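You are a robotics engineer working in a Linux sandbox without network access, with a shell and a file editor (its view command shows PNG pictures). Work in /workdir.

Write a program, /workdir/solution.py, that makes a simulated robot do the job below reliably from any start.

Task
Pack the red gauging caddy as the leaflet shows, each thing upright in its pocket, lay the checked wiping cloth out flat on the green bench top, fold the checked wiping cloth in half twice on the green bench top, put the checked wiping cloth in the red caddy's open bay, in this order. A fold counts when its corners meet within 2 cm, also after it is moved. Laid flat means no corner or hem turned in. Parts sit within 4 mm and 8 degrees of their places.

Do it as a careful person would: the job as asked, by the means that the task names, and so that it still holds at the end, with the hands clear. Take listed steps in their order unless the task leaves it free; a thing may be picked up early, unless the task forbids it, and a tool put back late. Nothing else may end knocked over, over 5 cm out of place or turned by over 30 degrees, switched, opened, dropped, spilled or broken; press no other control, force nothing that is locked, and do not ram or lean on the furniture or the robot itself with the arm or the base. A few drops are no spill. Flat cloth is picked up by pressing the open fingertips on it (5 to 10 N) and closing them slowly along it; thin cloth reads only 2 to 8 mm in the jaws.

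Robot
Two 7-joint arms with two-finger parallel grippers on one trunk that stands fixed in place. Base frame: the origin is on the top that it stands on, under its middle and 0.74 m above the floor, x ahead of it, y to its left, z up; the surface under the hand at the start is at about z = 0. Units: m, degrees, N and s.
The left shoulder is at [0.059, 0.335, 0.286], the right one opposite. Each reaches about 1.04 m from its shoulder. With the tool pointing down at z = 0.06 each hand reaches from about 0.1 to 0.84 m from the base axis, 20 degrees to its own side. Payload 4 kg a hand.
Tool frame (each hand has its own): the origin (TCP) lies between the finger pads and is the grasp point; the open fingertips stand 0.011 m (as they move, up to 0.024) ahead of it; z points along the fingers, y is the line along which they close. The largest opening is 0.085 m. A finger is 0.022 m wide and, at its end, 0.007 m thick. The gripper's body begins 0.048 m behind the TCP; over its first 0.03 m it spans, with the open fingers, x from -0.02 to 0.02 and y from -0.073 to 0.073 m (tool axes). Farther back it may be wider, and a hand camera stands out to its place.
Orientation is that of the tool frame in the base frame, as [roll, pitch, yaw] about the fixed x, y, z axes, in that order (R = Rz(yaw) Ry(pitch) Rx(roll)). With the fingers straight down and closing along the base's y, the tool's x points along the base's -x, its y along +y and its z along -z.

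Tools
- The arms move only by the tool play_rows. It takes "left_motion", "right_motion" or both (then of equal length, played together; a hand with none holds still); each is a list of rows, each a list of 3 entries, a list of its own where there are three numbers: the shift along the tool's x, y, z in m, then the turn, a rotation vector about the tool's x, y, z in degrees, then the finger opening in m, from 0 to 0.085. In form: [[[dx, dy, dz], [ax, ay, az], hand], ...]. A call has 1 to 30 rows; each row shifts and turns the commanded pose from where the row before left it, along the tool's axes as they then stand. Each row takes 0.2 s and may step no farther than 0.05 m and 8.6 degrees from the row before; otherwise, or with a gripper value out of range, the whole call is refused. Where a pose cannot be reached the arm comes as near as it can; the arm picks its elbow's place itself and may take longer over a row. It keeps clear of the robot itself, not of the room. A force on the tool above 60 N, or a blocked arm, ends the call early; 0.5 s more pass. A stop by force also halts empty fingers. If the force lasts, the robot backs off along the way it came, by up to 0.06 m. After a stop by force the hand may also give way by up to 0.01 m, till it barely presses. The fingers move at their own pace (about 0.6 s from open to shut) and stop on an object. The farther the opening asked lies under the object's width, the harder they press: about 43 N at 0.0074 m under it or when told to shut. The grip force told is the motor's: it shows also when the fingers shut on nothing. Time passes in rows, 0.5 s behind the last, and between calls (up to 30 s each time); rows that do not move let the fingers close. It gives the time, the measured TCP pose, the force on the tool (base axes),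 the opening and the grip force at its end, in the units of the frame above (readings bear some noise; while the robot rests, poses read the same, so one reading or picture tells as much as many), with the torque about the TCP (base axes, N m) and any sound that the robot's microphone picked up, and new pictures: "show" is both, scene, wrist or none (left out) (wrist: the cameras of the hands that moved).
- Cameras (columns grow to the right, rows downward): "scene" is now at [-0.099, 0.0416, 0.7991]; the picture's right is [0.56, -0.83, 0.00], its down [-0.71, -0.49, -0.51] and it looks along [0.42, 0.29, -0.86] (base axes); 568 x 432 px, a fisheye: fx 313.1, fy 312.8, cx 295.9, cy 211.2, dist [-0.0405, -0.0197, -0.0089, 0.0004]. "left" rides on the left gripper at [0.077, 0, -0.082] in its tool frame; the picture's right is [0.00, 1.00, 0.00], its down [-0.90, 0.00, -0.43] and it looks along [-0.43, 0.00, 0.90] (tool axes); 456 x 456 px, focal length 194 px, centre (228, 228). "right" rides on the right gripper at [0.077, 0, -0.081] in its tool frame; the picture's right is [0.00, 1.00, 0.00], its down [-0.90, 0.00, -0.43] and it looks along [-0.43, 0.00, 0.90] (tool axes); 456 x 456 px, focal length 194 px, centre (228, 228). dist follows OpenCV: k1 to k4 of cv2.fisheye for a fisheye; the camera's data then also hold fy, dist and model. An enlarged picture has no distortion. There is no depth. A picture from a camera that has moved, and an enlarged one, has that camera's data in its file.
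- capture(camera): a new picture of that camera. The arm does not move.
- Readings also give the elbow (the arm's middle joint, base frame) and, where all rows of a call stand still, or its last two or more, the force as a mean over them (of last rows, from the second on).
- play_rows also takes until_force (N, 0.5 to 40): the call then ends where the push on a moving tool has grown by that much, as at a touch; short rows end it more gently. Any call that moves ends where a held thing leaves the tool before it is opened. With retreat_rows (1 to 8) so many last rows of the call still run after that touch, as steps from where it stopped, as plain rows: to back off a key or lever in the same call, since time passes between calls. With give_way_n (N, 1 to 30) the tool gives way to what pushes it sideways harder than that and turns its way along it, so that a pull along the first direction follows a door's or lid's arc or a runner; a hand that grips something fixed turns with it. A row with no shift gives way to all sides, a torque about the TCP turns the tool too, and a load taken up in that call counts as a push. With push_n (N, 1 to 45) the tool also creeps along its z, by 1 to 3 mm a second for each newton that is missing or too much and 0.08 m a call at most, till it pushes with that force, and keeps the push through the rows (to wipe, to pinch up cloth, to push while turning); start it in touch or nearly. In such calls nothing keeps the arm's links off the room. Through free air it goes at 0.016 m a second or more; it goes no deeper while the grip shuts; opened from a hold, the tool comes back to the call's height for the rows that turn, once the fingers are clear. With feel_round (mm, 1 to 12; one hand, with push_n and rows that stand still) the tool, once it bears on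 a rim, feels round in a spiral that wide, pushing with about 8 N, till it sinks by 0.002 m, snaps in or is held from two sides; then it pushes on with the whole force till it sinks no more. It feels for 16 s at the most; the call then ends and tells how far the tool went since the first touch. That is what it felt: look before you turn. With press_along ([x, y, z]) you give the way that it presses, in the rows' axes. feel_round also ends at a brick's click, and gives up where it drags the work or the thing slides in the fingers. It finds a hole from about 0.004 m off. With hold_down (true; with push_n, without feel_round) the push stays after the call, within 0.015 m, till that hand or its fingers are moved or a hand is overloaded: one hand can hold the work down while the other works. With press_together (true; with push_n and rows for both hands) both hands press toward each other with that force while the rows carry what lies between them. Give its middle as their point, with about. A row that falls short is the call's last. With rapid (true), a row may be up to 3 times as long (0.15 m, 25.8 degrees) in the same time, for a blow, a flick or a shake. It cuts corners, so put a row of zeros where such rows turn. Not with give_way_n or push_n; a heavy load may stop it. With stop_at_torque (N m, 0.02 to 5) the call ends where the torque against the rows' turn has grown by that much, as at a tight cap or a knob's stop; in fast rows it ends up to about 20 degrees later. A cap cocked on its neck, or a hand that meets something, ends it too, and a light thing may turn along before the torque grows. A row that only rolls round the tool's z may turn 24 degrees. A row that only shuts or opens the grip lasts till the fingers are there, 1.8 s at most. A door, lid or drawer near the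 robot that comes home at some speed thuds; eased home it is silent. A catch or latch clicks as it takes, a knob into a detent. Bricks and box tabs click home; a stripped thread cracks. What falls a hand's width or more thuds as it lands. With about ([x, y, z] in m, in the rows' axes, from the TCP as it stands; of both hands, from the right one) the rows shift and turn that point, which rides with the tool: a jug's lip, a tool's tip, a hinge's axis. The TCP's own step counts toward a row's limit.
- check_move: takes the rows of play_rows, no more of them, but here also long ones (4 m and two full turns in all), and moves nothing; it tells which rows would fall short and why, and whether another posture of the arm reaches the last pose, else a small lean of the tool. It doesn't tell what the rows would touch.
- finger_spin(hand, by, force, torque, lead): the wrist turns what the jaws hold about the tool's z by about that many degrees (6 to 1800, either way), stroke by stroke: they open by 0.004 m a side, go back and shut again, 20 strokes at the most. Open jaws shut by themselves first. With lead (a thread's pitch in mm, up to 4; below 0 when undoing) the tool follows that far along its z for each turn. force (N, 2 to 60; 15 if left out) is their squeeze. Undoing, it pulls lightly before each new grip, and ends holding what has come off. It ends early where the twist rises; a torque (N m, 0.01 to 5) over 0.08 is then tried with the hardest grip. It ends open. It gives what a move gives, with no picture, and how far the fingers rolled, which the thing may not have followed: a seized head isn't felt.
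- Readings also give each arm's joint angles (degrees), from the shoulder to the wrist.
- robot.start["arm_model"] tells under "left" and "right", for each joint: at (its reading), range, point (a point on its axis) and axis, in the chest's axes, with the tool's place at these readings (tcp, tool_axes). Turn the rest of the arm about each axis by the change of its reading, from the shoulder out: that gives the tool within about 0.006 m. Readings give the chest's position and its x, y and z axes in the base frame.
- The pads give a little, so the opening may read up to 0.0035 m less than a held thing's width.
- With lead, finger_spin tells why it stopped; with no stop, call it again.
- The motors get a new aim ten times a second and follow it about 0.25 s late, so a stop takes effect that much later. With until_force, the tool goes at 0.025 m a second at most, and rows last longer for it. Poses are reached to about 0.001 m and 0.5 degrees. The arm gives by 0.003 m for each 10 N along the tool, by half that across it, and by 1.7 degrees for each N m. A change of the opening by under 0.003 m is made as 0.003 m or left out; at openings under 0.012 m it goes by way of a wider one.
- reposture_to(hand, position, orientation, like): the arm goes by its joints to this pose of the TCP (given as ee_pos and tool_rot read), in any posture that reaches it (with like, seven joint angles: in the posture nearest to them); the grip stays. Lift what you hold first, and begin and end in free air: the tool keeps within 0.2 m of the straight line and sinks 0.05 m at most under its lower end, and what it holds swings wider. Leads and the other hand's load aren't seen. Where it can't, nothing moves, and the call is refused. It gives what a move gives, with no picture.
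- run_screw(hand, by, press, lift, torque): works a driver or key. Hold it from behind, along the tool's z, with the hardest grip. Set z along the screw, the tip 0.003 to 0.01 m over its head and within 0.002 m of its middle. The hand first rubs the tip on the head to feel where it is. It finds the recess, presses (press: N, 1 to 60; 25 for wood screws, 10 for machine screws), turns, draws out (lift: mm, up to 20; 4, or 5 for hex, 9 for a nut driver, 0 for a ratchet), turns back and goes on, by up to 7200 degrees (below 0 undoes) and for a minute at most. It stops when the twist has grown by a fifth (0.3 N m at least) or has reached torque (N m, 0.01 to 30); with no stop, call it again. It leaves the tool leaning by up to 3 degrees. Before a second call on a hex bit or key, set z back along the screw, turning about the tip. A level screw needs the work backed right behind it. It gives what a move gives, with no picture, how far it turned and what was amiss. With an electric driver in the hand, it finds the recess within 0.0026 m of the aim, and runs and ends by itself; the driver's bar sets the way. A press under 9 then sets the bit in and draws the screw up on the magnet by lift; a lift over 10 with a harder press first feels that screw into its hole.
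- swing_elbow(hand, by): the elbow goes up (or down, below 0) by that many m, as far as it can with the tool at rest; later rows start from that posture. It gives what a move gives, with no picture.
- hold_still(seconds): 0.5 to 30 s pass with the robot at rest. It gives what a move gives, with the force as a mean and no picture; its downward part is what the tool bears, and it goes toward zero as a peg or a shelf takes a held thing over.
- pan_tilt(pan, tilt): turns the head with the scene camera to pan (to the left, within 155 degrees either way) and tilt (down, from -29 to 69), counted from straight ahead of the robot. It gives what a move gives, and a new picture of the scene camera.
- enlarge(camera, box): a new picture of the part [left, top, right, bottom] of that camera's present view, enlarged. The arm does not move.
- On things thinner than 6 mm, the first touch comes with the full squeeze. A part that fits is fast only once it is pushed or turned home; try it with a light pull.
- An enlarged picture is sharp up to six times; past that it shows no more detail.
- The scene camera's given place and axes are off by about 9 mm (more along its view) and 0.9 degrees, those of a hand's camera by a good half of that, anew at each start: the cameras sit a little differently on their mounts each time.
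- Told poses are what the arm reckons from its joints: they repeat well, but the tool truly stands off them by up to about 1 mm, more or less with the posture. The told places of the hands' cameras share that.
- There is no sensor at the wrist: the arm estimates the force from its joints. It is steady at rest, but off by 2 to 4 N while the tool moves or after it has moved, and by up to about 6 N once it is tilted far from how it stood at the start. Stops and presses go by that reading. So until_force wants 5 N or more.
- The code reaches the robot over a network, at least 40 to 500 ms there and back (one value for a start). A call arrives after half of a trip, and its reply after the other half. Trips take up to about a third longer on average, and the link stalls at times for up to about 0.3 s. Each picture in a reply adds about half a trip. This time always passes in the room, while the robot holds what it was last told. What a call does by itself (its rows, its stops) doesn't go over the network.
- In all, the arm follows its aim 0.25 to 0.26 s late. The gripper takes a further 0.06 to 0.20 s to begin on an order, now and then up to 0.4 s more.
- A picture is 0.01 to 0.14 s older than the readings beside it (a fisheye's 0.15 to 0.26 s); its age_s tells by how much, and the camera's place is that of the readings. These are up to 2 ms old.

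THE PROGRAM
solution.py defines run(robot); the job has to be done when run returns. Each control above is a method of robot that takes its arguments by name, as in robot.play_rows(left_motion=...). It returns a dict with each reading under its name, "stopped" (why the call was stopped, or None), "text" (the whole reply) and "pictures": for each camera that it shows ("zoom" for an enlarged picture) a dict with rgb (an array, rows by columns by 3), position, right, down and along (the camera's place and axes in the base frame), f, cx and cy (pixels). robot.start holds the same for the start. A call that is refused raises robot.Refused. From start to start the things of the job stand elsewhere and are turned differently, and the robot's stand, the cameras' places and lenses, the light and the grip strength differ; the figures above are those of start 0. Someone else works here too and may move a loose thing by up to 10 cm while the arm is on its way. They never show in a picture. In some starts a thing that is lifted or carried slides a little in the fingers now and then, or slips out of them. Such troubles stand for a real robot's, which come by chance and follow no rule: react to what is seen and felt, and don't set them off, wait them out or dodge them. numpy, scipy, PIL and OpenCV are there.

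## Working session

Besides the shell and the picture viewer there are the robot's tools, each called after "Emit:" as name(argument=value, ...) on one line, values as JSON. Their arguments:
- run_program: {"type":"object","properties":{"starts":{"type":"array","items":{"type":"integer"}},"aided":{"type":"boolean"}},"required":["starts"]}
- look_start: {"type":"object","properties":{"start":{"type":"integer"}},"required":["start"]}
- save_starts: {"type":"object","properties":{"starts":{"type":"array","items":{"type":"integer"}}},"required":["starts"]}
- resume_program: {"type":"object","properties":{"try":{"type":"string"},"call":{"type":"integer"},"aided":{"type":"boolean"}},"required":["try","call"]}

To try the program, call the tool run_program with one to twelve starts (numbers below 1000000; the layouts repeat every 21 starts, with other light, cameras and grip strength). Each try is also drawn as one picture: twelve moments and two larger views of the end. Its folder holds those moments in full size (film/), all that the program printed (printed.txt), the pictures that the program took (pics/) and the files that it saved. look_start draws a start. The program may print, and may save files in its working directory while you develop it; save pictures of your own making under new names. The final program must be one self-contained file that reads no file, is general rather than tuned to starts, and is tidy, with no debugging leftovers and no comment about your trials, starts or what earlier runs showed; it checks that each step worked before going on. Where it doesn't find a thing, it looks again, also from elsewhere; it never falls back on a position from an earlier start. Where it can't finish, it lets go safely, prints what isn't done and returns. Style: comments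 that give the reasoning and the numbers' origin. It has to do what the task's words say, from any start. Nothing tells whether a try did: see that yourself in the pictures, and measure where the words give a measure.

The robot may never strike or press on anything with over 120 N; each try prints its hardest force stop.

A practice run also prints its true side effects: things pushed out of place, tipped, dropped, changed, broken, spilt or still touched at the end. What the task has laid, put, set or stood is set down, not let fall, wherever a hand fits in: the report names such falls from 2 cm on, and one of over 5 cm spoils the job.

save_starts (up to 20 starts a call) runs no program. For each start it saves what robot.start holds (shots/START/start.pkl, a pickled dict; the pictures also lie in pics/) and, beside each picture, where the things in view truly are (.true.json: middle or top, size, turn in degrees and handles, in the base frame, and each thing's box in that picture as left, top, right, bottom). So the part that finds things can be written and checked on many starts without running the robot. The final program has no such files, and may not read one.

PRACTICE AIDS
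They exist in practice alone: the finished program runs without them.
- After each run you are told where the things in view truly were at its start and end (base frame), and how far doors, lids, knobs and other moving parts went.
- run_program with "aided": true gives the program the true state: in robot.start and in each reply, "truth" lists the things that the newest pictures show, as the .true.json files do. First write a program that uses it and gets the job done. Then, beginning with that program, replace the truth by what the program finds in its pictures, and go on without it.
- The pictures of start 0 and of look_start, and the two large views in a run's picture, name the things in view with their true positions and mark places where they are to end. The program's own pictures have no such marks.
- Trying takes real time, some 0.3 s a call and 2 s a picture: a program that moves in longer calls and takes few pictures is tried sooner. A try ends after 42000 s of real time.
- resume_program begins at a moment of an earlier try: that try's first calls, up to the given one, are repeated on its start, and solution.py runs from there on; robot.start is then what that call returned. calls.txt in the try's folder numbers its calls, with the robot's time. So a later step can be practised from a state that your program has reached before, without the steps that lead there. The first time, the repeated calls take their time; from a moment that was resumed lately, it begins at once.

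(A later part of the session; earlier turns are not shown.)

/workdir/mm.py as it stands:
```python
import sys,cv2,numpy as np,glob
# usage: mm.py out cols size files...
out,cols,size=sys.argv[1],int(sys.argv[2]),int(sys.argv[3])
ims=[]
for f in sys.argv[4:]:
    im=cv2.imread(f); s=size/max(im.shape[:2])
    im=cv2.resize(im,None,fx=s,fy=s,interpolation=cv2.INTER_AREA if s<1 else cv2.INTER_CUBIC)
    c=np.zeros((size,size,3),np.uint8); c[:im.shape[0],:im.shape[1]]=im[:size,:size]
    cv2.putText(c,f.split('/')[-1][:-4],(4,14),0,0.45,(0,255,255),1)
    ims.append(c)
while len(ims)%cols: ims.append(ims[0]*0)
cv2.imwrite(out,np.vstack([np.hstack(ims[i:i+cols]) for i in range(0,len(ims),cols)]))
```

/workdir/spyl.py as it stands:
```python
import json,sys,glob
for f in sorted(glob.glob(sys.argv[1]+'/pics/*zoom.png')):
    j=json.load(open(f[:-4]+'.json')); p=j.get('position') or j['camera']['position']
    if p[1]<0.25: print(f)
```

Emit:
run_program(starts=[0,1,2,4,5,6,7,8,9,10,11,12], aided=true)

```text
start 0: the program ran to its end; ended at 157 s after 84 calls; force stops 0; side effects: none; picture: runs/015_start0/film.png
truly, at the start (base frame, m): dip bottle middle [0.298, 0.128, 0.048], turned -137.0 degrees; dip bottle middle [0.243, 0.079, 0.048], turned -117.0 degrees; dip tape middle [0.052, 0.214, 0.032], turned -108.0 degrees; water paste tub middle [0.218, -0.088, 0.026], turned 87.0 degrees; fuel paste tub middle [0.141, 0.153, 0.029], turned -145.0 degrees; dip weight middle [0.173, 0.233, 0.044], turned -79.0 degrees; safety torch middle [0.194, 0.035, 0.048], turned 150.0 degrees; cased thermometer middle [0.117, -0.018, 0.072], turned -135.0 degrees; checked wiping cloth middle [0.543, 0.629, 0.004], its own corners [[0.499, 0.669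, 0.002], [0.331, 0.567, 0.014], [0.634, 0.62, 0.002], [0.751, 0.679, 0.001]], 69% lying open; green bench top top [0.403, 0.304, 0.0], turned -135.0 degrees; red caddy's open bay top [0.218, 0.425, 0.004], turned -135.0 degrees; leaflet middle [0.519, 0.106, 0.133], turned -142.0 degrees; gauging caddy middle [0.269, 0.375, 0.019], turned -135.0 degrees
truly, at the end (base frame, m): dip bottle middle [0.298, 0.128, 0.048], turned -137.0 degrees; dip bottle middle [0.243, 0.079, 0.048], turned -117.0 degrees; dip tape middle [0.052, 0.214, 0.032], turned -108.0 degrees; water paste tub middle [0.218, -0.088, 0.026], turned 87.0 degrees; fuel paste tub middle [0.141, 0.153, 0.029], turned -145.0 degrees; dip weight middle [0.173, 0.233, 0.044], turned -79.0 degrees; safety torch middle [0.194, 0.035, 0.048], turned 150.0 degrees; cased thermometer middle [0.117, -0.018, 0.072], turned -135.0 degrees; checked wiping cloth middle [0.393, 0.598, 0.007], its own corners [[0.495, 0.591, 0.001], [0.417, 0.591, 0.007], [0.459, 0.548, 0.005], [0.489, 0.581, 0.003]], 24% lying open; green bench top top [0.403, 0.304, 0.0], turned -135.0 degrees; red caddy's open bay top [0.218, 0.425, 0.004], turned -135.0 degrees; gauging caddy middle [0.269, 0.375, 0.019], turned -135.0 degrees; leaflet middle [0.519, 0.106, 0.133], turned -142.0 degrees

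start 1: the program ran to its end; ended at 200 s after 91 calls; force stops 0; side effects: none; picture: runs/015_start1/film.png
truly, at the start (base frame, m): dip bottle middle [0.311, 0.118, 0.048], turned -59.0 degrees; dip bottle middle [0.179, -0.044, 0.048], turned -111.0 degrees; dip tape middle [0.153, 0.183, 0.032], turned 154.0 degrees; water paste tub middle [0.243, 0.081, 0.026], turned 42.0 degrees; fuel paste tub middle [0.04, 0.237, 0.029], turned -153.0 degrees; dip weight middle [0.225, 0.148, 0.044], turned -175.0 degrees; safety torch middle [0.179, 0.099, 0.048], turned 155.0 degrees; cased thermometer middle [0.117, -0.018, 0.072], turned -135.0 degrees; checked wiping cloth middle [0.512, 0.63, 0.004], its own corners [[0.464, 0.663, 0.002], [0.312, 0.537, 0.014], [0.604, 0.635, 0.002], [0.711, 0.711, 0.001]], 69% lying open; green bench top top [0.403, 0.304, 0.0], turned -135.0 degrees; red caddy's open bay top [0.218, 0.425, 0.004], turned -135.0 degrees; leaflet middle [0.533, 0.13, 0.133], turned -134.0 degrees; gauging caddy middle [0.269, 0.375, 0.019], turned -135.0 degrees
truly, at the end (base frame, m): dip bottle middle [0.311, 0.118, 0.048], turned -59.0 degrees; dip bottle middle [0.179, -0.044, 0.048], turned -111.0 degrees; dip tape middle [0.153, 0.183, 0.032], turned 154.0 degrees; water paste tub middle [0.243, 0.081, 0.026], turned 42.0 degrees; fuel paste tub middle [0.04, 0.237, 0.029], turned -153.0 degrees; dip weight middle [0.225, 0.148, 0.044], turned -175.0 degrees; safety torch middle [0.179, 0.099, 0.048], turned 155.0 degrees; cased thermometer middle [0.117, -0.018, 0.072], turned -135.0 degrees; checked wiping cloth middle [0.222, 0.42, 0.011], its own corners [[0.331, 0.439, 0.005], [0.288, 0.432, 0.028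], [0.331, 0.449, 0.029], [0.323, 0.424, 0.008]], 27% lying open; green bench top top [0.403, 0.304, 0.0], turned -135.0 degrees; red caddy's open bay top [0.218, 0.425, 0.004], turned -135.0 degrees; gauging caddy middle [0.269, 0.375, 0.019], turned -135.0 degrees; leaflet middle [0.533, 0.13, 0.133], turned -134.0 degrees

start 2: the program ran to its end; ended at 159 s after 75 calls; force stops 0; side effects: none; picture: runs/015_start2/film.png
truly, at the start (base frame, m): dip bottle middle [0.305, 0.135, 0.048], turned -130.0 degrees; dip bottle middle [0.101, 0.233, 0.048], turned -79.0 degrees; dip tape middle [0.121, 0.073, 0.032], turned 85.0 degrees; water paste tub middle [0.2, 0.139, 0.026], turned 61.0 degrees; fuel paste tub middle [0.194, 0.004, 0.029], turned -86.0 degrees; dip weight middle [0.23, 0.082, 0.044], turned 33.0 degrees; safety torch middle [0.261, -0.026, 0.048], turned 18.0 degrees; cased thermometer middle [0.117, -0.018, 0.072], turned -135.0 degrees; checked wiping cloth middle [0.519, 0.596, 0.004], its own corners [[0.47, 0.629, 0.002], [0.317, 0.506, 0.014], [0.61, 0.599, 0.002], [0.719, 0.673, 0.001]], 69% lying open; green bench top top [0.403, 0.304, 0.0], turned -135.0 degrees; red caddy's open bay top [0.218, 0.425, 0.004], turned -135.0 degrees; leaflet middle [0.489, 0.114, 0.133], turned -136.0 degrees; gauging caddy middle [0.269, 0.375, 0.019], turned -135.0 degrees
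truly, at the end (base frame, m): dip bottle middle [0.305, 0.135, 0.048], turned -130.0 degrees; dip bottle middle [0.101, 0.233, 0.048], turned -79.0 degrees; dip tape middle [0.121, 0.073, 0.032], turned 85.0 degrees; water paste tub middle [0.2, 0.139, 0.026], turned 61.0 degrees; fuel paste tub middle [0.194, 0.004, 0.029], turned -86.0 degrees; dip weight middle [0.23, 0.082, 0.044], turned 33.0 degrees; safety torch middle [0.261, -0.026, 0.048], turned 18.0 degrees; cased thermometer middle [0.117, -0.018, 0.072], turned -135.0 degrees; checked wiping cloth middle [0.241, 0.424, 0.012], its own corners [[0.356, 0.425, 0.028], [0.35, 0.423, 0.005], [0.339, 0.426, 0.005], [0.29, 0.473, 0.013]], 25% lying open; green bench top top [0.403, 0.304, 0.0], turned -135.0 degrees; red caddy's open bay top [0.218, 0.425, 0.004], turned -135.0 degrees; gauging caddy middle [0.269, 0.375, 0.019], turned -135.0 degrees; leaflet middle [0.489, 0.114, 0.133], turned -136.0 degrees

start 4: the program ran to its end; ended at 176 s after 84 calls; force stops 0; side effects: none; picture: runs/015_start4/film.png
truly, at the start (base frame, m): dip bottle middle [0.115, 0.092, 0.048], turned 76.0 degrees; dip bottle middle [0.188, 0.162, 0.048], turned 27.0 degrees; dip tape middle [-0.004, 0.152, 0.032], turned -93.0 degrees; water paste tub middle [0.192, -0.087, 0.026], turned 45.0 degrees; fuel paste tub middle [0.182, 0.045, 0.029], turned -81.0 degrees; dip weight middle [0.28, 0.075, 0.044], turned 96.0 degrees; safety torch middle [0.114, 0.245, 0.048], turned 115.0 degrees; cased thermometer middle [0.117, -0.018, 0.072], turned -135.0 degrees; checked wiping cloth middle [0.536, 0.587, 0.004], its own corners [[0.488, 0.621, 0.002], [0.333, 0.5, 0.014], [0.628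, 0.589, 0.002], [0.737, 0.661, 0.001]], 70% lying open; green bench top top [0.403, 0.304, 0.0], turned -135.0 degrees; red caddy's open bay top [0.218, 0.425, 0.004], turned -135.0 degrees; leaflet middle [0.548, 0.133, 0.133], turned -139.0 degrees; gauging caddy middle [0.269, 0.375, 0.019], turned -135.0 degrees
truly, at the end (base frame, m): dip bottle middle [0.115, 0.092, 0.048], turned 76.0 degrees; dip bottle middle [0.188, 0.162, 0.048], turned 27.0 degrees; dip tape middle [-0.004, 0.152, 0.032], turned -93.0 degrees; water paste tub middle [0.192, -0.087, 0.026], turned 45.0 degrees; fuel paste tub middle [0.182, 0.045, 0.029], turned -81.0 degrees; dip weight middle [0.28, 0.075, 0.044], turned 96.0 degrees; safety torch middle [0.114, 0.245, 0.048], turned 115.0 degrees; cased thermometer middle [0.117, -0.018, 0.072], turned -135.0 degrees; checked wiping cloth middle [0.216, 0.426, 0.009], its own corners [[0.329, 0.426, 0.005], [0.312, 0.419, 0.009], [0.331, 0.446, 0.005], [0.316, 0.414, 0.007]], 28% lying open; green bench top top [0.403, 0.304, 0.0], turned -135.0 degrees; red caddy's open bay top [0.218, 0.425, 0.004], turned -135.0 degrees; gauging caddy middle [0.269, 0.375, 0.019], turned -135.0 degrees; leaflet middle [0.548, 0.133, 0.133], turned -139.0 degrees

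start 5: the program ran to its end; ended at 189 s after 76 calls; force stops 0; side effects: none; picture: runs/015_start5/film.png
truly, at the start (base frame, m): dip bottle middle [0.047, 0.226, 0.048], turned 64.0 degrees; dip bottle middle [0.147, 0.234, 0.048], turned -48.0 degrees; dip tape middle [0.094, 0.08, 0.032], turned 100.0 degrees; water paste tub middle [0.1, 0.177, 0.026], turned -28.0 degrees; fuel paste tub middle [0.273, 0.131, 0.029], turned 75.0 degrees; dip weight middle [0.194, 0.18, 0.044], turned -113.0 degrees; safety torch middle [0.227, 0.012, 0.048], turned -49.0 degrees; cased thermometer middle [0.117, -0.018, 0.072], turned -135.0 degrees; checked wiping cloth middle [0.508, 0.621, 0.004], its own corners [[0.455, 0.645, 0.002], [0.327, 0.494, 0.014], [0.597, 0.643, 0.002], [0.69, 0.735, 0.001]], 69% lying open; green bench top top [0.403, 0.304, 0.0], turned -135.0 degrees; red caddy's open bay top [0.218, 0.425, 0.004], turned -135.0 degrees; leaflet middle [0.581, 0.189, 0.133], turned -135.0 degrees; gauging caddy middle [0.269, 0.375, 0.019], turned -135.0 degrees
truly, at the end (base frame, m): dip bottle middle [0.047, 0.226, 0.048], turned 64.0 degrees; dip bottle middle [0.147, 0.234, 0.048], turned -48.0 degrees; dip tape middle [0.094, 0.08, 0.032], turned 100.0 degrees; water paste tub middle [0.1, 0.177, 0.026], turned -28.0 degrees; fuel paste tub middle [0.273, 0.131, 0.029], turned 75.0 degrees; dip weight middle [0.194, 0.18, 0.044], turned -113.0 degrees; safety torch middle [0.227, 0.012, 0.048], turned -49.0 degrees; cased thermometer middle [0.117, -0.018, 0.072], turned -135.0 degrees; checked wiping cloth middle [0.438, 0.57, 0.013], its own corners [[0.424, 0.67, 0.011], [0.451, 0.645, 0.002], [0.431,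 0.537, 0.002], [0.566, 0.523, 0.001]], 33% lying open; green bench top top [0.403, 0.304, 0.0], turned -135.0 degrees; red caddy's open bay top [0.218, 0.425, 0.004], turned -135.0 degrees; gauging caddy middle [0.269, 0.375, 0.019], turned -135.0 degrees; leaflet middle [0.581, 0.189, 0.133], turned -135.0 degrees

start 6: the program ran to its end; ended at 168 s after 83 calls; force stops 0; side effects: none; picture: runs/015_start6/film.png
truly, at the start (base frame, m): dip bottle middle [0.204, 0.124, 0.048], turned 69.0 degrees; dip bottle middle [0.159, 0.046, 0.048], turned 145.0 degrees; dip tape middle [0.285, 0.028, 0.032], turned -54.0 degrees; water paste tub middle [0.351, -0.095, 0.026], turned 108.0 degrees; fuel paste tub middle [0.225, 0.205, 0.029], turned 98.0 degrees; dip weight middle [0.274, 0.163, 0.044], turned 10.0 degrees; safety torch middle [0.1, 0.141, 0.048], turned 146.0 degrees; cased thermometer middle [0.117, -0.018, 0.072], turned -135.0 degrees; checked wiping cloth middle [0.489, 0.629, 0.004], its own corners [[0.451, 0.673, 0.002], [0.271, 0.594, 0.014], [0.578, 0.61, 0.002], [0.702, 0.651, 0.001]], 69% lying open; green bench top top [0.403, 0.304, 0.0], turned -135.0 degrees; red caddy's open bay top [0.218, 0.425, 0.004], turned -135.0 degrees; leaflet middle [0.533, 0.155, 0.133], turned -134.0 degrees; gauging caddy middle [0.269, 0.375, 0.019], turned -135.0 degrees
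truly, at the end (base frame, m): dip bottle middle [0.204, 0.124, 0.048], turned 69.0 degrees; dip bottle middle [0.159, 0.046, 0.048], turned 145.0 degrees; dip tape middle [0.285, 0.028, 0.032], turned -54.0 degrees; fuel paste tub middle [0.225, 0.205, 0.029], turned 98.0 degrees; dip weight middle [0.274, 0.163, 0.044], turned 10.0 degrees; safety torch middle [0.1, 0.141, 0.048], turned 146.0 degrees; cased thermometer middle [0.117, -0.018, 0.072], turned -135.0 degrees; checked wiping cloth middle [0.218, 0.442, 0.013], its own corners [[0.319, 0.461, 0.038], [0.309, 0.472, 0.027], [0.319, 0.454, 0.013], [0.313, 0.437, 0.015]], 25% lying open; green bench top top [0.403, 0.304, 0.0], turned -135.0 degrees; red caddy's open bay top [0.218, 0.425, 0.004], turned -135.0 degrees; gauging caddy middle [0.269, 0.375, 0.019], turned -135.0 degrees; leaflet middle [0.533, 0.155, 0.133], turned -134.0 degrees

start 7: the program ran to its end; ended at 188 s after 84 calls; force stops 0; side effects: none; picture: runs/015_start7/film.png
truly, at the start (base frame, m): dip bottle middle [0.259, -0.035, 0.048], turned -109.0 degrees; dip bottle middle [0.255, 0.146, 0.048], turned -64.0 degrees; dip tape middle [0.148, 0.112, 0.032], turned 62.0 degrees; water paste tub middle [0.146, 0.254, 0.026], turned 67.0 degrees; fuel paste tub middle [0.168, -0.101, 0.029], turned 146.0 degrees; dip weight middle [0.194, 0.207, 0.044], turned -14.0 degrees; safety torch middle [0.089, 0.192, 0.048], turned 79.0 degrees; cased thermometer middle [0.117, -0.018, 0.072], turned -135.0 degrees; checked wiping cloth middle [0.55, 0.611, 0.004], its own corners [[0.509, 0.653, 0.002], [0.335, 0.559, 0.014], [0.64, 0.598, 0.002], [0.76, 0.651, 0.001]], 70% lying open; green bench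 top top [0.403, 0.304, 0.0], turned -135.0 degrees; red caddy's open bay top [0.218, 0.425, 0.004], turned -135.0 degrees; leaflet middle [0.484, 0.115, 0.133], turned -130.0 degrees; gauging caddy middle [0.269, 0.375, 0.019], turned -135.0 degrees
truly, at the end (base frame, m): dip bottle middle [0.259, -0.035, 0.048], turned -109.0 degrees; dip bottle middle [0.255, 0.146, 0.048], turned -64.0 degrees; dip tape middle [0.148, 0.112, 0.032], turned 62.0 degrees; water paste tub middle [0.146, 0.254, 0.026], turned 67.0 degrees; fuel paste tub middle [0.168, -0.101, 0.029], turned 146.0 degrees; dip weight middle [0.194, 0.207, 0.044], turned -14.0 degrees; safety torch middle [0.089, 0.192, 0.048], turned 79.0 degrees; cased thermometer middle [0.117, -0.018, 0.072], turned -135.0 degrees; checked wiping cloth middle [0.505, 0.571, 0.01], its own corners [[0.647, 0.628, 0.001], [0.48, 0.432, 0.001], [0.534, 0.454, 0.006], [0.618, 0.565, 0.001]], 40% lying open; green bench top top [0.403, 0.304, 0.0], turned -135.0 degrees; red caddy's open bay top [0.218, 0.425, 0.004], turned -135.0 degrees; gauging caddy middle [0.269, 0.375, 0.019], turned -135.0 degrees; leaflet middle [0.484, 0.115, 0.133], turned -130.0 degrees

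start 8: the program ran to its end; ended at 180 s after 83 calls; force stops 0; side effects: none; picture: runs/015_start8/film.png
truly, at the start (base frame, m): dip bottle middle [0.221, -0.088, 0.048], turned 107.0 degrees; dip bottle middle [0.236, 0.177, 0.048], turned -45.0 degrees; dip tape middle [0.093, 0.098, 0.032], turned -76.0 degrees; water paste tub middle [0.053, 0.197, 0.026], turned 164.0 degrees; fuel paste tub middle [0.167, 0.083, 0.029], turned 156.0 degrees; dip weight middle [0.187, 0.143, 0.044], turned -135.0 degrees; safety torch middle [0.299, 0.118, 0.048], turned 141.0 degrees; cased thermometer middle [0.117, -0.018, 0.072], turned -135.0 degrees; checked wiping cloth middle [0.547, 0.611, 0.004], its own corners [[0.497, 0.641, 0.002], [0.351, 0.508, 0.014], [0.639, 0.62, 0.002], [0.742, 0.7, 0.001]], 70% lying open; green bench top top [0.403, 0.304, 0.0], turned -135.0 degrees; red caddy's open bay top [0.218, 0.425, 0.004], turned -135.0 degrees; leaflet middle [0.462, 0.079, 0.133], turned -138.0 degrees; gauging caddy middle [0.269, 0.375, 0.019], turned -135.0 degrees
truly, at the end (base frame, m): dip bottle middle [0.221, -0.088, 0.048], turned 107.0 degrees; dip bottle middle [0.236, 0.177, 0.048], turned -45.0 degrees; dip tape middle [0.093, 0.098, 0.032], turned -76.0 degrees; water paste tub middle [0.053, 0.197, 0.026], turned 164.0 degrees; fuel paste tub middle [0.167, 0.083, 0.029], turned 156.0 degrees; dip weight middle [0.187, 0.143, 0.044], turned -135.0 degrees; safety torch middle [0.299, 0.118, 0.048], turned 141.0 degrees; cased thermometer middle [0.117, -0.018, 0.072], turned -135.0 degrees; checked wiping cloth middle [0.25, 0.445, 0.019], its own corners [[0.37, 0.484, 0.001], [0.271, 0.383, 0.007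], [0.335, 0.443, 0.046], [0.363, 0.476, 0.016]], 32% lying open; green bench top top [0.403, 0.304, 0.0], turned -135.0 degrees; red caddy's open bay top [0.218, 0.425, 0.004], turned -135.0 degrees; leaflet middle [0.462, 0.079, 0.133], turned -138.0 degrees; gauging caddy middle [0.269, 0.375, 0.019], turned -135.0 degrees

start 9: the program ran to its end; ended at 176 s after 87 calls; force stops 0; side effects: none; picture: runs/015_start9/film.png
truly, at the start (base frame, m): dip bottle middle [0.007, 0.202, 0.048], turned -155.0 degrees; dip bottle middle [0.208, -0.056, 0.048], turned -107.0 degrees; dip tape middle [0.125, 0.231, 0.032], turned -72.0 degrees; water paste tub middle [0.319, 0.081, 0.026], turned 177.0 degrees; fuel paste tub middle [0.17, 0.057, 0.029], turned 134.0 degrees; dip weight middle [0.199, 0.149, 0.044], turned -12.0 degrees; safety torch middle [0.236, 0.208, 0.048], turned -141.0 degrees; cased thermometer middle [0.117, -0.018, 0.072], turned -135.0 degrees; checked wiping cloth middle [0.549, 0.588, 0.004], its own corners [[0.504, 0.626, 0.002], [0.34, 0.516, 0.014], [0.641, 0.584, 0.002], [0.755, 0.648, 0.001]], 69% lying open; green bench top top [0.403, 0.304, 0.0], turned -135.0 degrees; leaflet middle [0.598, 0.18, 0.133], turned -131.0 degrees; gauging caddy middle [0.269, 0.375, 0.019], turned -135.0 degrees
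truly, at the end (base frame, m): dip bottle middle [0.007, 0.202, 0.048], turned -155.0 degrees; dip bottle middle [0.208, -0.056, 0.048], turned -107.0 degrees; dip tape middle [0.125, 0.231, 0.032], turned -72.0 degrees; water paste tub middle [0.319, 0.081, 0.026], turned 177.0 degrees; fuel paste tub middle [0.17, 0.057, 0.029], turned 134.0 degrees; dip weight middle [0.199, 0.149, 0.044], turned -12.0 degrees; safety torch middle [0.236, 0.208, 0.048], turned -141.0 degrees; cased thermometer middle [0.117, -0.018, 0.072], turned -135.0 degrees; checked wiping cloth middle [0.209, 0.44, 0.015], its own corners [[0.293, 0.498, 0.065], [0.253, 0.404, 0.01], [0.273, 0.483, 0.011], [0.289, 0.488, 0.05]], 27% lying open; green bench top top [0.403, 0.304, 0.0], turned -135.0 degrees; red caddy's open bay top [0.218, 0.425, 0.004], turned -135.0 degrees; gauging caddy middle [0.269, 0.375, 0.019], turned -135.0 degrees; leaflet middle [0.598, 0.18, 0.133], turned -131.0 degrees

start 10: the program ran to its end; ended at 170 s after 92 calls; force stops 0; side effects: none; picture: runs/015_start10/film.png
truly, at the start (base frame, m): dip bottle middle [0.269, 0.095, 0.048], turned -19.0 degrees; dip bottle middle [0.373, 0.004, 0.048], turned 37.0 degrees; dip tape middle [0.277, -0.058, 0.032], turned -68.0 degrees; water paste tub middle [0.203, -0.002, 0.026], turned -106.0 degrees; fuel paste tub middle [-0.005, 0.275, 0.029], turned -99.0 degrees; dip weight middle [0.139, 0.119, 0.044], turned -71.0 degrees; safety torch middle [0.228, 0.157, 0.048], turned -1.0 degrees; cased thermometer middle [0.117, -0.018, 0.072], turned -135.0 degrees; checked wiping cloth middle [0.543, 0.649, 0.004], its own corners [[0.5, 0.689, 0.002], [0.33, 0.588, 0.014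], [0.634, 0.639, 0.002], [0.752, 0.697, 0.001]], 69% lying open; green bench top top [0.403, 0.304, 0.0], turned -135.0 degrees; red caddy's open bay top [0.218, 0.425, 0.004], turned -135.0 degrees; leaflet middle [0.549, 0.217, 0.133], turned -139.0 degrees; gauging caddy middle [0.269, 0.375, 0.019], turned -135.0 degrees
truly, at the end (base frame, m): dip bottle middle [0.269, 0.095, 0.048], turned -19.0 degrees; dip tape middle [0.277, -0.058, 0.032], turned -68.0 degrees; water paste tub middle [0.203, -0.002, 0.026], turned -106.0 degrees; fuel paste tub middle [-0.005, 0.275, 0.029], turned -99.0 degrees; dip weight middle [0.139, 0.119, 0.044], turned -71.0 degrees; safety torch middle [0.228, 0.157, 0.048], turned -1.0 degrees; cased thermometer middle [0.117, -0.018, 0.072], turned -135.0 degrees; checked wiping cloth middle [0.223, 0.457, 0.022], its own corners [[0.324, 0.518, 0.001], [0.232, 0.483, 0.011], [0.273, 0.444, 0.023], [0.328, 0.513, 0.034]], 29% lying open; green bench top top [0.403, 0.304, 0.0], turned -135.0 degrees; red caddy's open bay top [0.218, 0.425, 0.004], turned -135.0 degrees; gauging caddy middle [0.269, 0.375, 0.019], turned -135.0 degrees; leaflet middle [0.549, 0.217, 0.133], turned -139.0 degrees

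start 11: the program ran to its end; ended at 207 s after 97 calls; force stops 0; side effects: none; picture: runs/015_start11/film.png
truly, at the start (base frame, m): dip bottle middle [0.293, 0.136, 0.048], turned 113.0 degrees; dip bottle middle [0.033, 0.1, 0.048], turned -54.0 degrees; dip tape middle [0.269, 0.01, 0.032], turned 86.0 degrees; water paste tub middle [0.119, 0.221, 0.026], turned -74.0 degrees; fuel paste tub middle [0.194, 0.11, 0.029], turned 120.0 degrees; dip weight middle [0.218, 0.171, 0.044], turned 165.0 degrees; safety torch middle [0.227, -0.073, 0.048], turned 21.0 degrees; cased thermometer middle [0.117, -0.018, 0.072], turned -135.0 degrees; checked wiping cloth middle [0.553, 0.616, 0.004], its own corners [[0.51, 0.656, 0.002], [0.341, 0.554, 0.014], [0.644, 0.607, 0.002], [0.761, 0.666, 0.001]], 69% lying open; green bench top top [0.403, 0.304, 0.0], turned -135.0 degrees; red caddy's open bay top [0.218, 0.425, 0.004], turned -135.0 degrees; leaflet middle [0.563, 0.16, 0.133], turned -132.0 degrees; gauging caddy middle [0.269, 0.375, 0.019], turned -135.0 degrees
truly, at the end (base frame, m): dip bottle middle [0.293, 0.136, 0.048], turned 113.0 degrees; dip bottle middle [0.033, 0.1, 0.048], turned -54.0 degrees; dip tape middle [0.269, 0.01, 0.032], turned 86.0 degrees; water paste tub middle [0.119, 0.221, 0.026], turned -74.0 degrees; fuel paste tub middle [0.194, 0.11, 0.029], turned 120.0 degrees; dip weight middle [0.218, 0.171, 0.044], turned 165.0 degrees; safety torch middle [0.227, -0.073, 0.048], turned 21.0 degrees; cased thermometer middle [0.117, -0.018, 0.072], turned -135.0 degrees; checked wiping cloth middle [0.386, 0.574, 0.007], its own corners [[0.51, 0.606, 0.001], [0.381, 0.426, 0.001], [0.466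, 0.575, 0.004], [0.501, 0.593, 0.006]], 32% lying open; green bench top top [0.403, 0.304, 0.0], turned -135.0 degrees; red caddy's open bay top [0.218, 0.425, 0.004], turned -135.0 degrees; gauging caddy middle [0.269, 0.375, 0.019], turned -135.0 degrees; leaflet middle [0.563, 0.16, 0.133], turned -132.0 degrees

start 12: the program ran to its end; ended at 200 s after 84 calls; force stops 0; side effects: none; picture: runs/015_start12/film.png
truly, at the start (base frame, m): dip bottle middle [0.404, -0.063, 0.048], turned 123.0 degrees; dip bottle middle [0.175, 0.047, 0.048], turned -69.0 degrees; dip tape middle [0.319, 0.089, 0.032], turned -109.0 degrees; water paste tub middle [0.264, -0.077, 0.026], turned 173.0 degrees; fuel paste tub middle [0.094, 0.24, 0.029], turned -76.0 degrees; dip weight middle [0.136, 0.152, 0.044], turned -63.0 degrees; safety torch middle [0.227, 0.179, 0.048], turned 124.0 degrees; cased thermometer middle [0.117, -0.018, 0.072], turned -135.0 degrees; checked wiping cloth middle [0.521, 0.656, 0.004], its own corners [[0.482, 0.7, 0.002], [0.303, 0.618, 0.014], [0.61, 0.639, 0.002], [0.733, 0.682, 0.001]], 69% lying open; green bench top top [0.403, 0.304, 0.0], turned -135.0 degrees; red caddy's open bay top [0.218, 0.425, 0.004], turned -135.0 degrees; leaflet middle [0.553, 0.225, 0.133], turned -133.0 degrees; gauging caddy middle [0.269, 0.375, 0.019], turned -135.0 degrees
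truly, at the end (base frame, m): dip bottle middle [0.175, 0.047, 0.048], turned -69.0 degrees; dip tape middle [0.319, 0.089, 0.032], turned -109.0 degrees; water paste tub middle [0.264, -0.077, 0.026], turned 173.0 degrees; fuel paste tub middle [0.094, 0.24, 0.029], turned -76.0 degrees; dip weight middle [0.136, 0.152, 0.044], turned -63.0 degrees; safety torch middle [0.227, 0.179, 0.048], turned 124.0 degrees; cased thermometer middle [0.117, -0.018, 0.072], turned -135.0 degrees; checked wiping cloth middle [0.472, 0.57, 0.012], its own corners [[0.637, 0.66, 0.001], [0.453, 0.414, 0.022], [0.506, 0.587, 0.01], [0.506, 0.6, 0.003]], 35% lying open; green bench top top [0.403, 0.304, 0.0], turned -135.0 degrees; red caddy's open bay top [0.218, 0.425, 0.004], turned -135.0 degrees; gauging caddy middle [0.269, 0.375, 0.019], turned -135.0 degrees; leaflet middle [0.553, 0.225, 0.133], turned -133.0 degrees
```

```bash
cd /workdir; for d in runs/015_*; do echo "== $d $(grep VARIANT $d/log.txt)"; grep -E "^FLAP 2|PLOUGH|^M1|SHORT|STOP|^strip|^nipped|  q |^end +abs|^let go +max|^F2|^slid|^hang +max|^held|^BAY|soft" $d/log.txt | cut -c1-90;  grep "nip " $d/log.txt | awk '{printf "%s/%s ", $4,$8}'; echo; done
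```

```text
== runs/015_start0 VARIANT 1
FLAP 2 err -71,4,15 open 0.89
right SHORT2 -1,-1,-7 [77.3, 56.1, 36.0, 61.5, -39.6, 32.4, 12.4]
M1 drift 20 2-1:12,-4,11 3-0:3,-10,4 0.53 0.017
strip  abs 933,-3,1 923,-7,4 614,-51,11 617,-38,1
nipped abs 916,-8,1 904,-12,4 591,-20,15 646,-16,1
  q 853,58,0
end    abs 909,-8,1 898,-13,3 817,13,26 846,38,4
let go max 77 | 0,0,1 -11,-5,4 -49,-16,19 -64,42,5 | open 0.23 top 40
F2     max 78 | 0,0,1 -10,-4,3 -52,-10,5 -58,51,9 | open 0.23 top 43
F2     abs 961,-5,1 951,-9,3 909,-15,5 903,46,9
slid   max 78 | 0,0,1 -11,-3,3 -54,-5,5 -54,56,7 | open 0.23 top 38
slid   abs 786,66,1 775,64,3 732,62,5 732,122,7
held   max 78 | 0,0,1 -11,-3,3 -56,-5,5 -55,55,7 | open 0.23 top 38
BAY    max 78 | 0,0,1 -11,-3,3 -56,-5,5 -55,55,7 | open 0.24 top 38
38/2.3 38/2.0 45/3.2 40/0.0 
== runs/015_start1 VARIANT 4
FLAP 2 err -99,-14,1 open 0.91
M1 drift 20 2-1:9,-9,1 3-0:4,-9,6 0.53 0.017
strip  abs 931,-10,1 922,-14,6 604,-44,1 612,-35,1
nipped abs 916,-13,1 907,-17,6 605,-23,5 630,-19,5
  q 850,40,0
end    abs 905,-11,1 896,-16,7 829,-8,9 851,-1,13
let go max 73 | 0,0,1 -8,-6,4 -71,-11,8 -57,7,12 | open 0.24 top 47
F2     max 75 | 0,0,1 -10,-6,4 -74,-11,6 -62,8,7 | open 0.24 top 59
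F2     abs 885,-11,1 875,-17,4 811,-22,6 823,-3,7
slid   max 79 | 0,0,1 -9,-5,4 -78,-5,6 -63,12,8 | open 0.24 top 45
slid   abs 787,71,1 778,66,4 709,66,6 724,83,8
  soft 0.0041
held   max 95 | 0,0,1 -11,-5,5 -95,-4,6 -79,10,9 | open 0.23 top 43
BAY    max 49 | 0,0,5 -16,-5,8 7,7,29 -35,25,28 | open 0.27 top 48
38/2.3 38/2.3 45/2.3 
== runs/015_start10 VARIANT 5
FLAP 2 err -71,0,5 open 0.9
right SHORT2 -2,0,-9 [77.6, 59.2, 39.2, 56.0, -40.3, 35.2, 9.3]
M1 drift -20 2-1:14,-23,7 3-0:28,-17,3 0.51 0.017
strip  abs 918,18,1 904,-11,3 592,-50,7 614,-34,1
nipped abs 901,17,1 887,-13,3 574,-28,14 611,-16,9
  q 829,68,0
end    abs 903,18,1 890,-14,3 806,-7,6 689,-43,1
let go max 223 | 0,0,1 -13,-30,3 -94,-22,6 -214,-65,1 | open 0.33 top 40
F2     max 226 | 0,0,1 -13,-31,3 -95,-23,6 -215,-69,1 | open 0.32 top 42
F2     abs 897,20,1 884,-11,3 802,-3,6 682,-49,1
slid   max 209 | 0,0,1 -18,-28,3 -98,-7,7 -204,-42,6 | open 0.32 top 43
slid   abs 788,78,1 771,51,3 691,71,7 584,37,6
held   max 201 | 0,0,1 -18,-28,3 -99,-10,6 -199,-29,16 | open 0.31 top 43
BAY    max 103 | 0,0,1 -1,-6,34 -88,-16,23 -90,40,11 | open 0.29 top 55
38/2.4 38/2.4 50/6.5 40/1.9 
== runs/015_start11 VARIANT 6
FLAP 2 err -102,18,1 open 0.89
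right SHORT2 -1,0,-6 [78.4, 56.5, 28.1, 57.1, -10.7, 33.2, -20.8]
M1 drift 0 2-1:11,-9,4 3-0:1,-11,6 0.52 0.018
strip  abs 918,-37,1 907,-37,6 591,-27,4 600,-16,1
nipped abs 907,-33,1 896,-35,6 587,-3,2 610,-11,1
  q 842,44,0
end    abs 904,-32,1 889,-35,6 843,-31,4 655,-42,1
let go max 250 | 0,0,1 -16,-3,6 -62,1,4 -250,-12,1 | open 0.34 top 36
F2     max 247 | 0,0,1 -15,-4,6 -53,9,4 -247,-8,1 | open 0.34 top 32
F2     abs 909,-32,1 894,-35,6 856,-23,4 662,-40,1
slid   max 218 | 0,0,1 -16,-3,6 -54,8,4 -214,-39,6 | open 0.33 top 39
slid   abs 789,68,1 774,65,6 735,76,4 575,29,6
  soft 0.0
held   max 220 | 0,0,1 -16,-3,6 -53,9,4 -217,-35,3 | open 0.32 top 39
BAY    max 221 | 0,0,1 -16,-3,6 -53,9,4 -218,-36,1 | open 0.32 top 38
38/2.8 38/2.8 38/3.7 
== runs/015_start12 VARIANT 7
FLAP 2 err -87,-1,1 open 0.9
right SHORT2 -1,0,-7 [82.6, 57.9, 44.4, 61.9, -44.6, 34.5, 9.7]
M1 drift 20 2-1:7,-9,1 3-0:4,-9,5 0.52 0.017
hang   max 286 | 0,0,1 -64,76,16 -69,66,22 -285,-22,1 | open 0.28 top 175
F2     max 308 | 0,0,1 -135,50,3 -144,41,10 -304,-44,22 | open 0.35 top 44
F2     abs 917,16,1 782,66,3 773,57,10 613,-28,22
held   max 308 | 0,0,1 -135,50,3 -144,41,10 -304,-44,22 | open 0.35 top 44
BAY    max 308 | 0,0,1 -135,50,3 -144,41,10 -304,-44,22 | open 0.35 top 44
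38/2.9 38/3.6 38/3.6 40/0.0 
== runs/015_start2 VARIANT 8
FLAP 2 err -53,-1,12 open 0.9
right SHORT2 -1,0,-9 [72.8, 59.6, 33.4, 52.0, -36.3, 36.4, 11.0]
M1 drift -20 2-1:5,-7,12 3-0:2,-11,7 0.52 0.018
hang   max 82 | 0,0,43 39,69,21 6,33,29 6,9,41 | open 0.14 top 176
F2     max 70 | 0,0,1 28,61,21 4,26,1 -1,13,1 | open 0.26 top 28
F2     abs 750,-8,1 779,53,21 754,18,1 749,5,1
  soft 0.0017
held   max 74 | 0,0,1 21,69,21 -1,26,1 -5,12,1 | open 0.24 top 30
BAY    max 83 | 0,0,28 -13,81,13 -11,13,5 -6,3,5 | open 0.25 top 37
38/2.9 38/2.9 40/4.3 
== runs/015_start4 VARIANT 3
FLAP 2 err -45,-1,11 open 0.88
right SHORT2 -1,0,-6 [69.3, 58.3, 26.3, 52.4, -31.2, 34.3, 12.0]
M1 drift 0 2-1:8,-6,10 3-0:1,-9,4 0.53 0.017
strip  abs 945,1,1 936,-1,4 624,-59,10 629,-50,1
nipped abs 933,0,1 923,-2,4 612,-42,14 648,-34,1
  q 857,78,0
end    abs 929,-1,1 919,-4,4 823,6,26 824,26,14
let go max 106 | 0,0,1 -10,-3,4 -94,-16,12 -105,2,10 | open 0.25 top 45
F2     max 103 | 0,0,1 -11,-2,4 -94,-15,7 -103,1,7 | open 0.25 top 48
F2     abs 924,-2,1 914,-4,4 830,-17,7 822,-1,7
slid   max 103 | 0,0,1 -11,0,4 -95,5,10 -100,23,8 | open 0.25 top 35
slid   abs 781,62,1 770,62,4 686,66,10 681,84,8
held   max 107 | 0,0,1 -11,0,4 -98,5,10 -105,23,8 | open 0.24 top 38
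BAY    max 35 | 0,0,5 -18,1,7 16,13,5 -17,7,9 | open 0.28 top 40
38/2.6 38/2.6 45/2.6 40/7.3 
== runs/015_start5 VARIANT 11
FLAP 2 err -50,-15,15 open 0.9
right SHORT2 -1,0,-8 [68.7, 58.7, 25.6, 51.0, -29.9, 35.6, 11.8]
M1 drift -20 2-1:-13,-56,11 3-0:272,113,2 0.57 0.049
hang   max 181 | 0,0,7 81,-162,1 45,-65,52 29,-37,3 | open 0.17 top 184
F2     max 201 | 0,0,11 1,-201,1 -86,-95,4 13,-40,3 | open 0.32 top 76
F2     abs 774,170,11 775,-31,1 687,75,4 786,130,3
held   max 205 | 0,0,11 -3,-205,1 -88,-100,2 1,-38,2 | open 0.33 top 62
BAY    max 205 | 0,0,11 -4,-204,1 -89,-99,2 1,-37,2 | open 0.33 top 62
38/0.7 38/2.8 32/6.3 40/0.0 
== runs/015_start6 VARIANT 10
FLAP 2 err -76,7,14 open 0.9
right SHORT2 -1,1,-7 [86.2, 58.7, 48.5, 62.8, -44.9, 35.3, 5.0]
M1 drift 20 2-1:11,-6,11 3-0:5,-9,5 0.53 0.018
hang   max 126 | 0,0,1 -1,-5,2 -126,7,1 -118,8,1 | open 0.16 top 173
F2     max 49 | 0,0,1 -15,-12,5 -35,-11,1 -48,7,1 | open 0.26 top 40
F2     abs 834,143,1 820,131,5 800,132,1 786,150,1
  soft 0.0019
held   max 42 | 0,0,1 -25,-13,7 -28,-6,1 -40,14,1 | open 0.24 top 32
BAY    max 37 | 0,0,38 -21,-13,15 -5,-5,13 1,15,27 | open 0.25 top 39
38/2.8 38/2.8 40/4.7 
== runs/015_start7 VARIANT 9
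FLAP 2 err -51,9,10 open 0.89
M1 drift 0 2-1:11,-9,10 3-0:6,-10,6 0.53 0.017
STOP stopped in row 10 (left hand): the held thing left the tool; the commanded pose is no
left SHORT at [0.5011 0.5798 0.1568] err [-0.0038 -0.1315 -0.0332] q [-18.1, 35.5, 18.9, 8
hang   max 257 | 0,0,1 -65,-24,1 -203,-43,5 -257,-21,1 | open 0.40 top 69
F2     max 257 | 0,0,1 -65,-24,1 -203,-43,6 -257,-21,1 | open 0.40 top 69
F2     abs 902,-13,1 837,-37,1 699,-57,6 645,-34,1
held   max 257 | 0,0,1 -65,-24,1 -203,-43,6 -257,-21,1 | open 0.40 top 69
BAY    max 257 | 0,0,1 -65,-24,1 -203,-43,6 -257,-21,1 | open 0.40 top 69
38/2.8 38/2.1 45/12.4 40/0.0 
== runs/015_start8 VARIANT 0
FLAP 2 err -52,-1,17 open 0.9
M1 drift 0 2-1:9,-7,11 3-0:3,-10,7 0.52 0.017
strip  abs 944,8,1 935,3,7 624,-56,11 630,-46,1
nipped abs 931,6,1 921,1,7 610,-38,10 648,-33,1
  q 857,68,0
end    abs 928,6,1 917,-1,4 862,-6,13 754,-57,1
let go max 185 | 0,0,1 -11,-6,4 -65,-11,7 -174,-62,1 | open 0.33 top 46
F2     max 186 | 0,0,1 -11,-6,4 -66,-13,9 -175,-63,1 | open 0.33 top 44
F2     abs 931,6,1 920,1,4 865,-6,9 757,-57,1
slid   max 182 | 0,0,1 -13,-3,4 -67,8,8 -182,-12,1 | open 0.32 top 42
slid   abs 780,57,1 767,54,4 713,65,8 598,45,1
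  soft 0.0017
held   max 192 | 0,0,1 -13,-2,4 -66,6,8 -192,6,5 | open 0.30 top 44
BAY    max 142 | 0,0,1 -11,-1,16 -54,-4,46 -141,-1,7 | open 0.32 top 55
38/2.9 38/2.9 45/8.4 
== runs/015_start9 VARIANT 2
FLAP 2 err -59,20,2 open 0.87
right SHORT2 -1,-1,-9 [77.6, 59.4, 39.7, 55.8, -40.9, 35.9, 9.5]
M1 drift -20 2-1:4,-5,1 3-0:-1,-6,5 0.53 0.017
strip  abs 914,-11,1 907,-11,5 589,-46,1 594,-41,1
nipped abs 900,-13,1 892,-14,5 577,-30,1 612,-30,1
  q 831,55,0
end    abs 901,-4,1 894,-6,4 815,-15,5 698,-63,1
let go max 216 | 0,0,1 -7,-1,4 -79,3,19 -208,-59,1 | open 0.34 top 39
F2     max 237 | 0,0,1 -7,-1,3 15,37,13 -205,-49,1 | open 0.35 top 44
F2     abs 935,0,1 928,-1,3 950,37,13 730,-49,1
slid   max 224 | 0,0,1 -7,0,3 22,35,12 -194,-22,6 | open 0.33 top 44
slid   abs 779,61,1 772,61,3 801,95,12 585,39,6
  soft 0.0073
held   max 192 | 0,0,1 -8,-1,3 0,37,27 -172,-46,1 | open 0.31 top 40
BAY    max 116 | 0,0,65 -10,-4,50 -25,4,11 -95,-38,10 | open 0.27 top 65
38/2.8 38/3.6 40/4.8 
```

```bash
cd /workdir && f=""; for s in 0 1 4 8; do f="$f $(python spyl.py runs/015_start$s | tail -6 | head -4)"; done; python mm.py /tmp/a.png 4 380 $f
```

```text
(no output)
```

View /tmp/a.png

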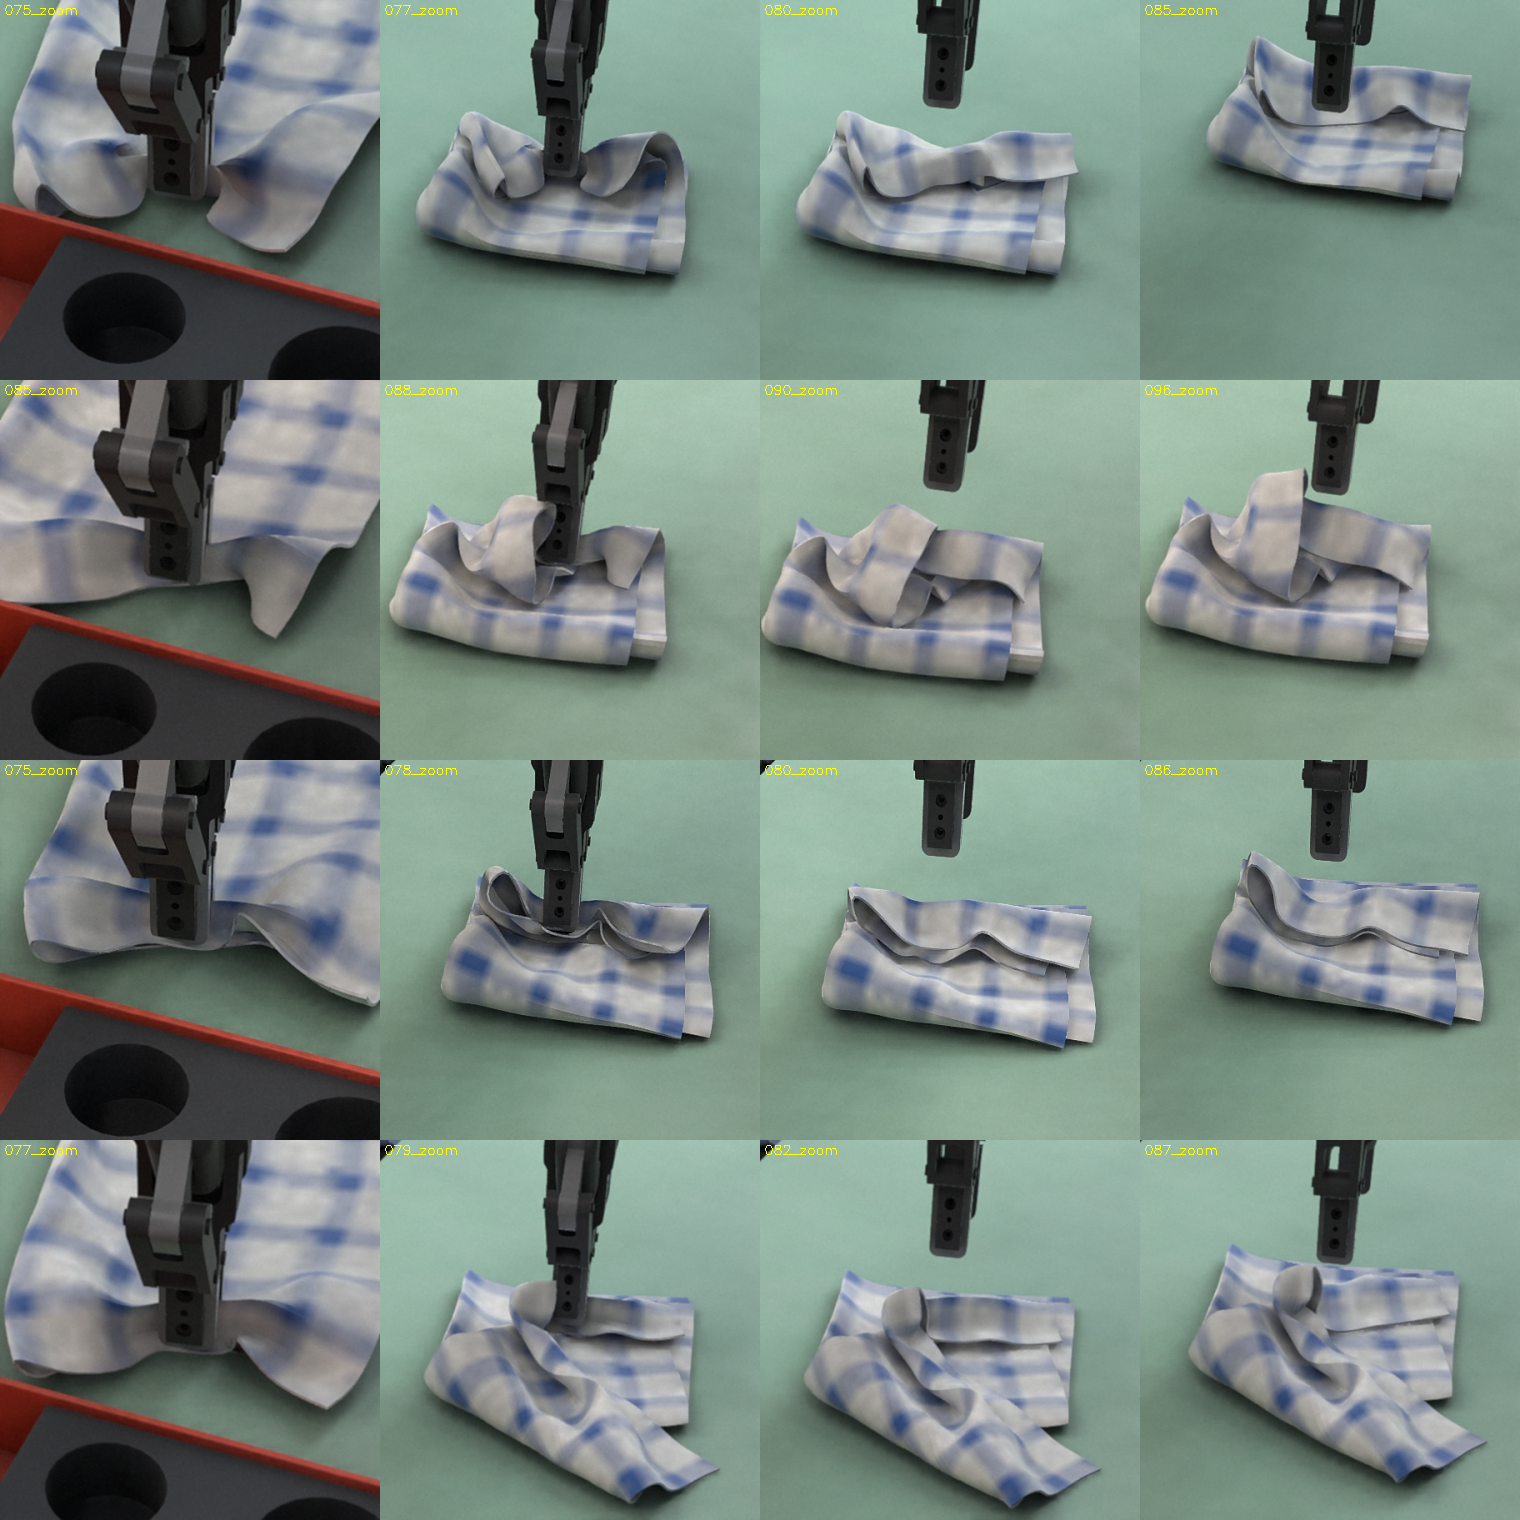

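```bash
cd /workdir && f=""; for s in 6 2; do f="$f $(python spyl.py runs/015_start$s | tail -5 | head -4) $(ls runs/015_start$s/top_*_f2.png runs/015_start$s/top_*_bay.png)"; done; python mm.py /tmp/a.png 4 380 $f
```

```text
(no output)
```

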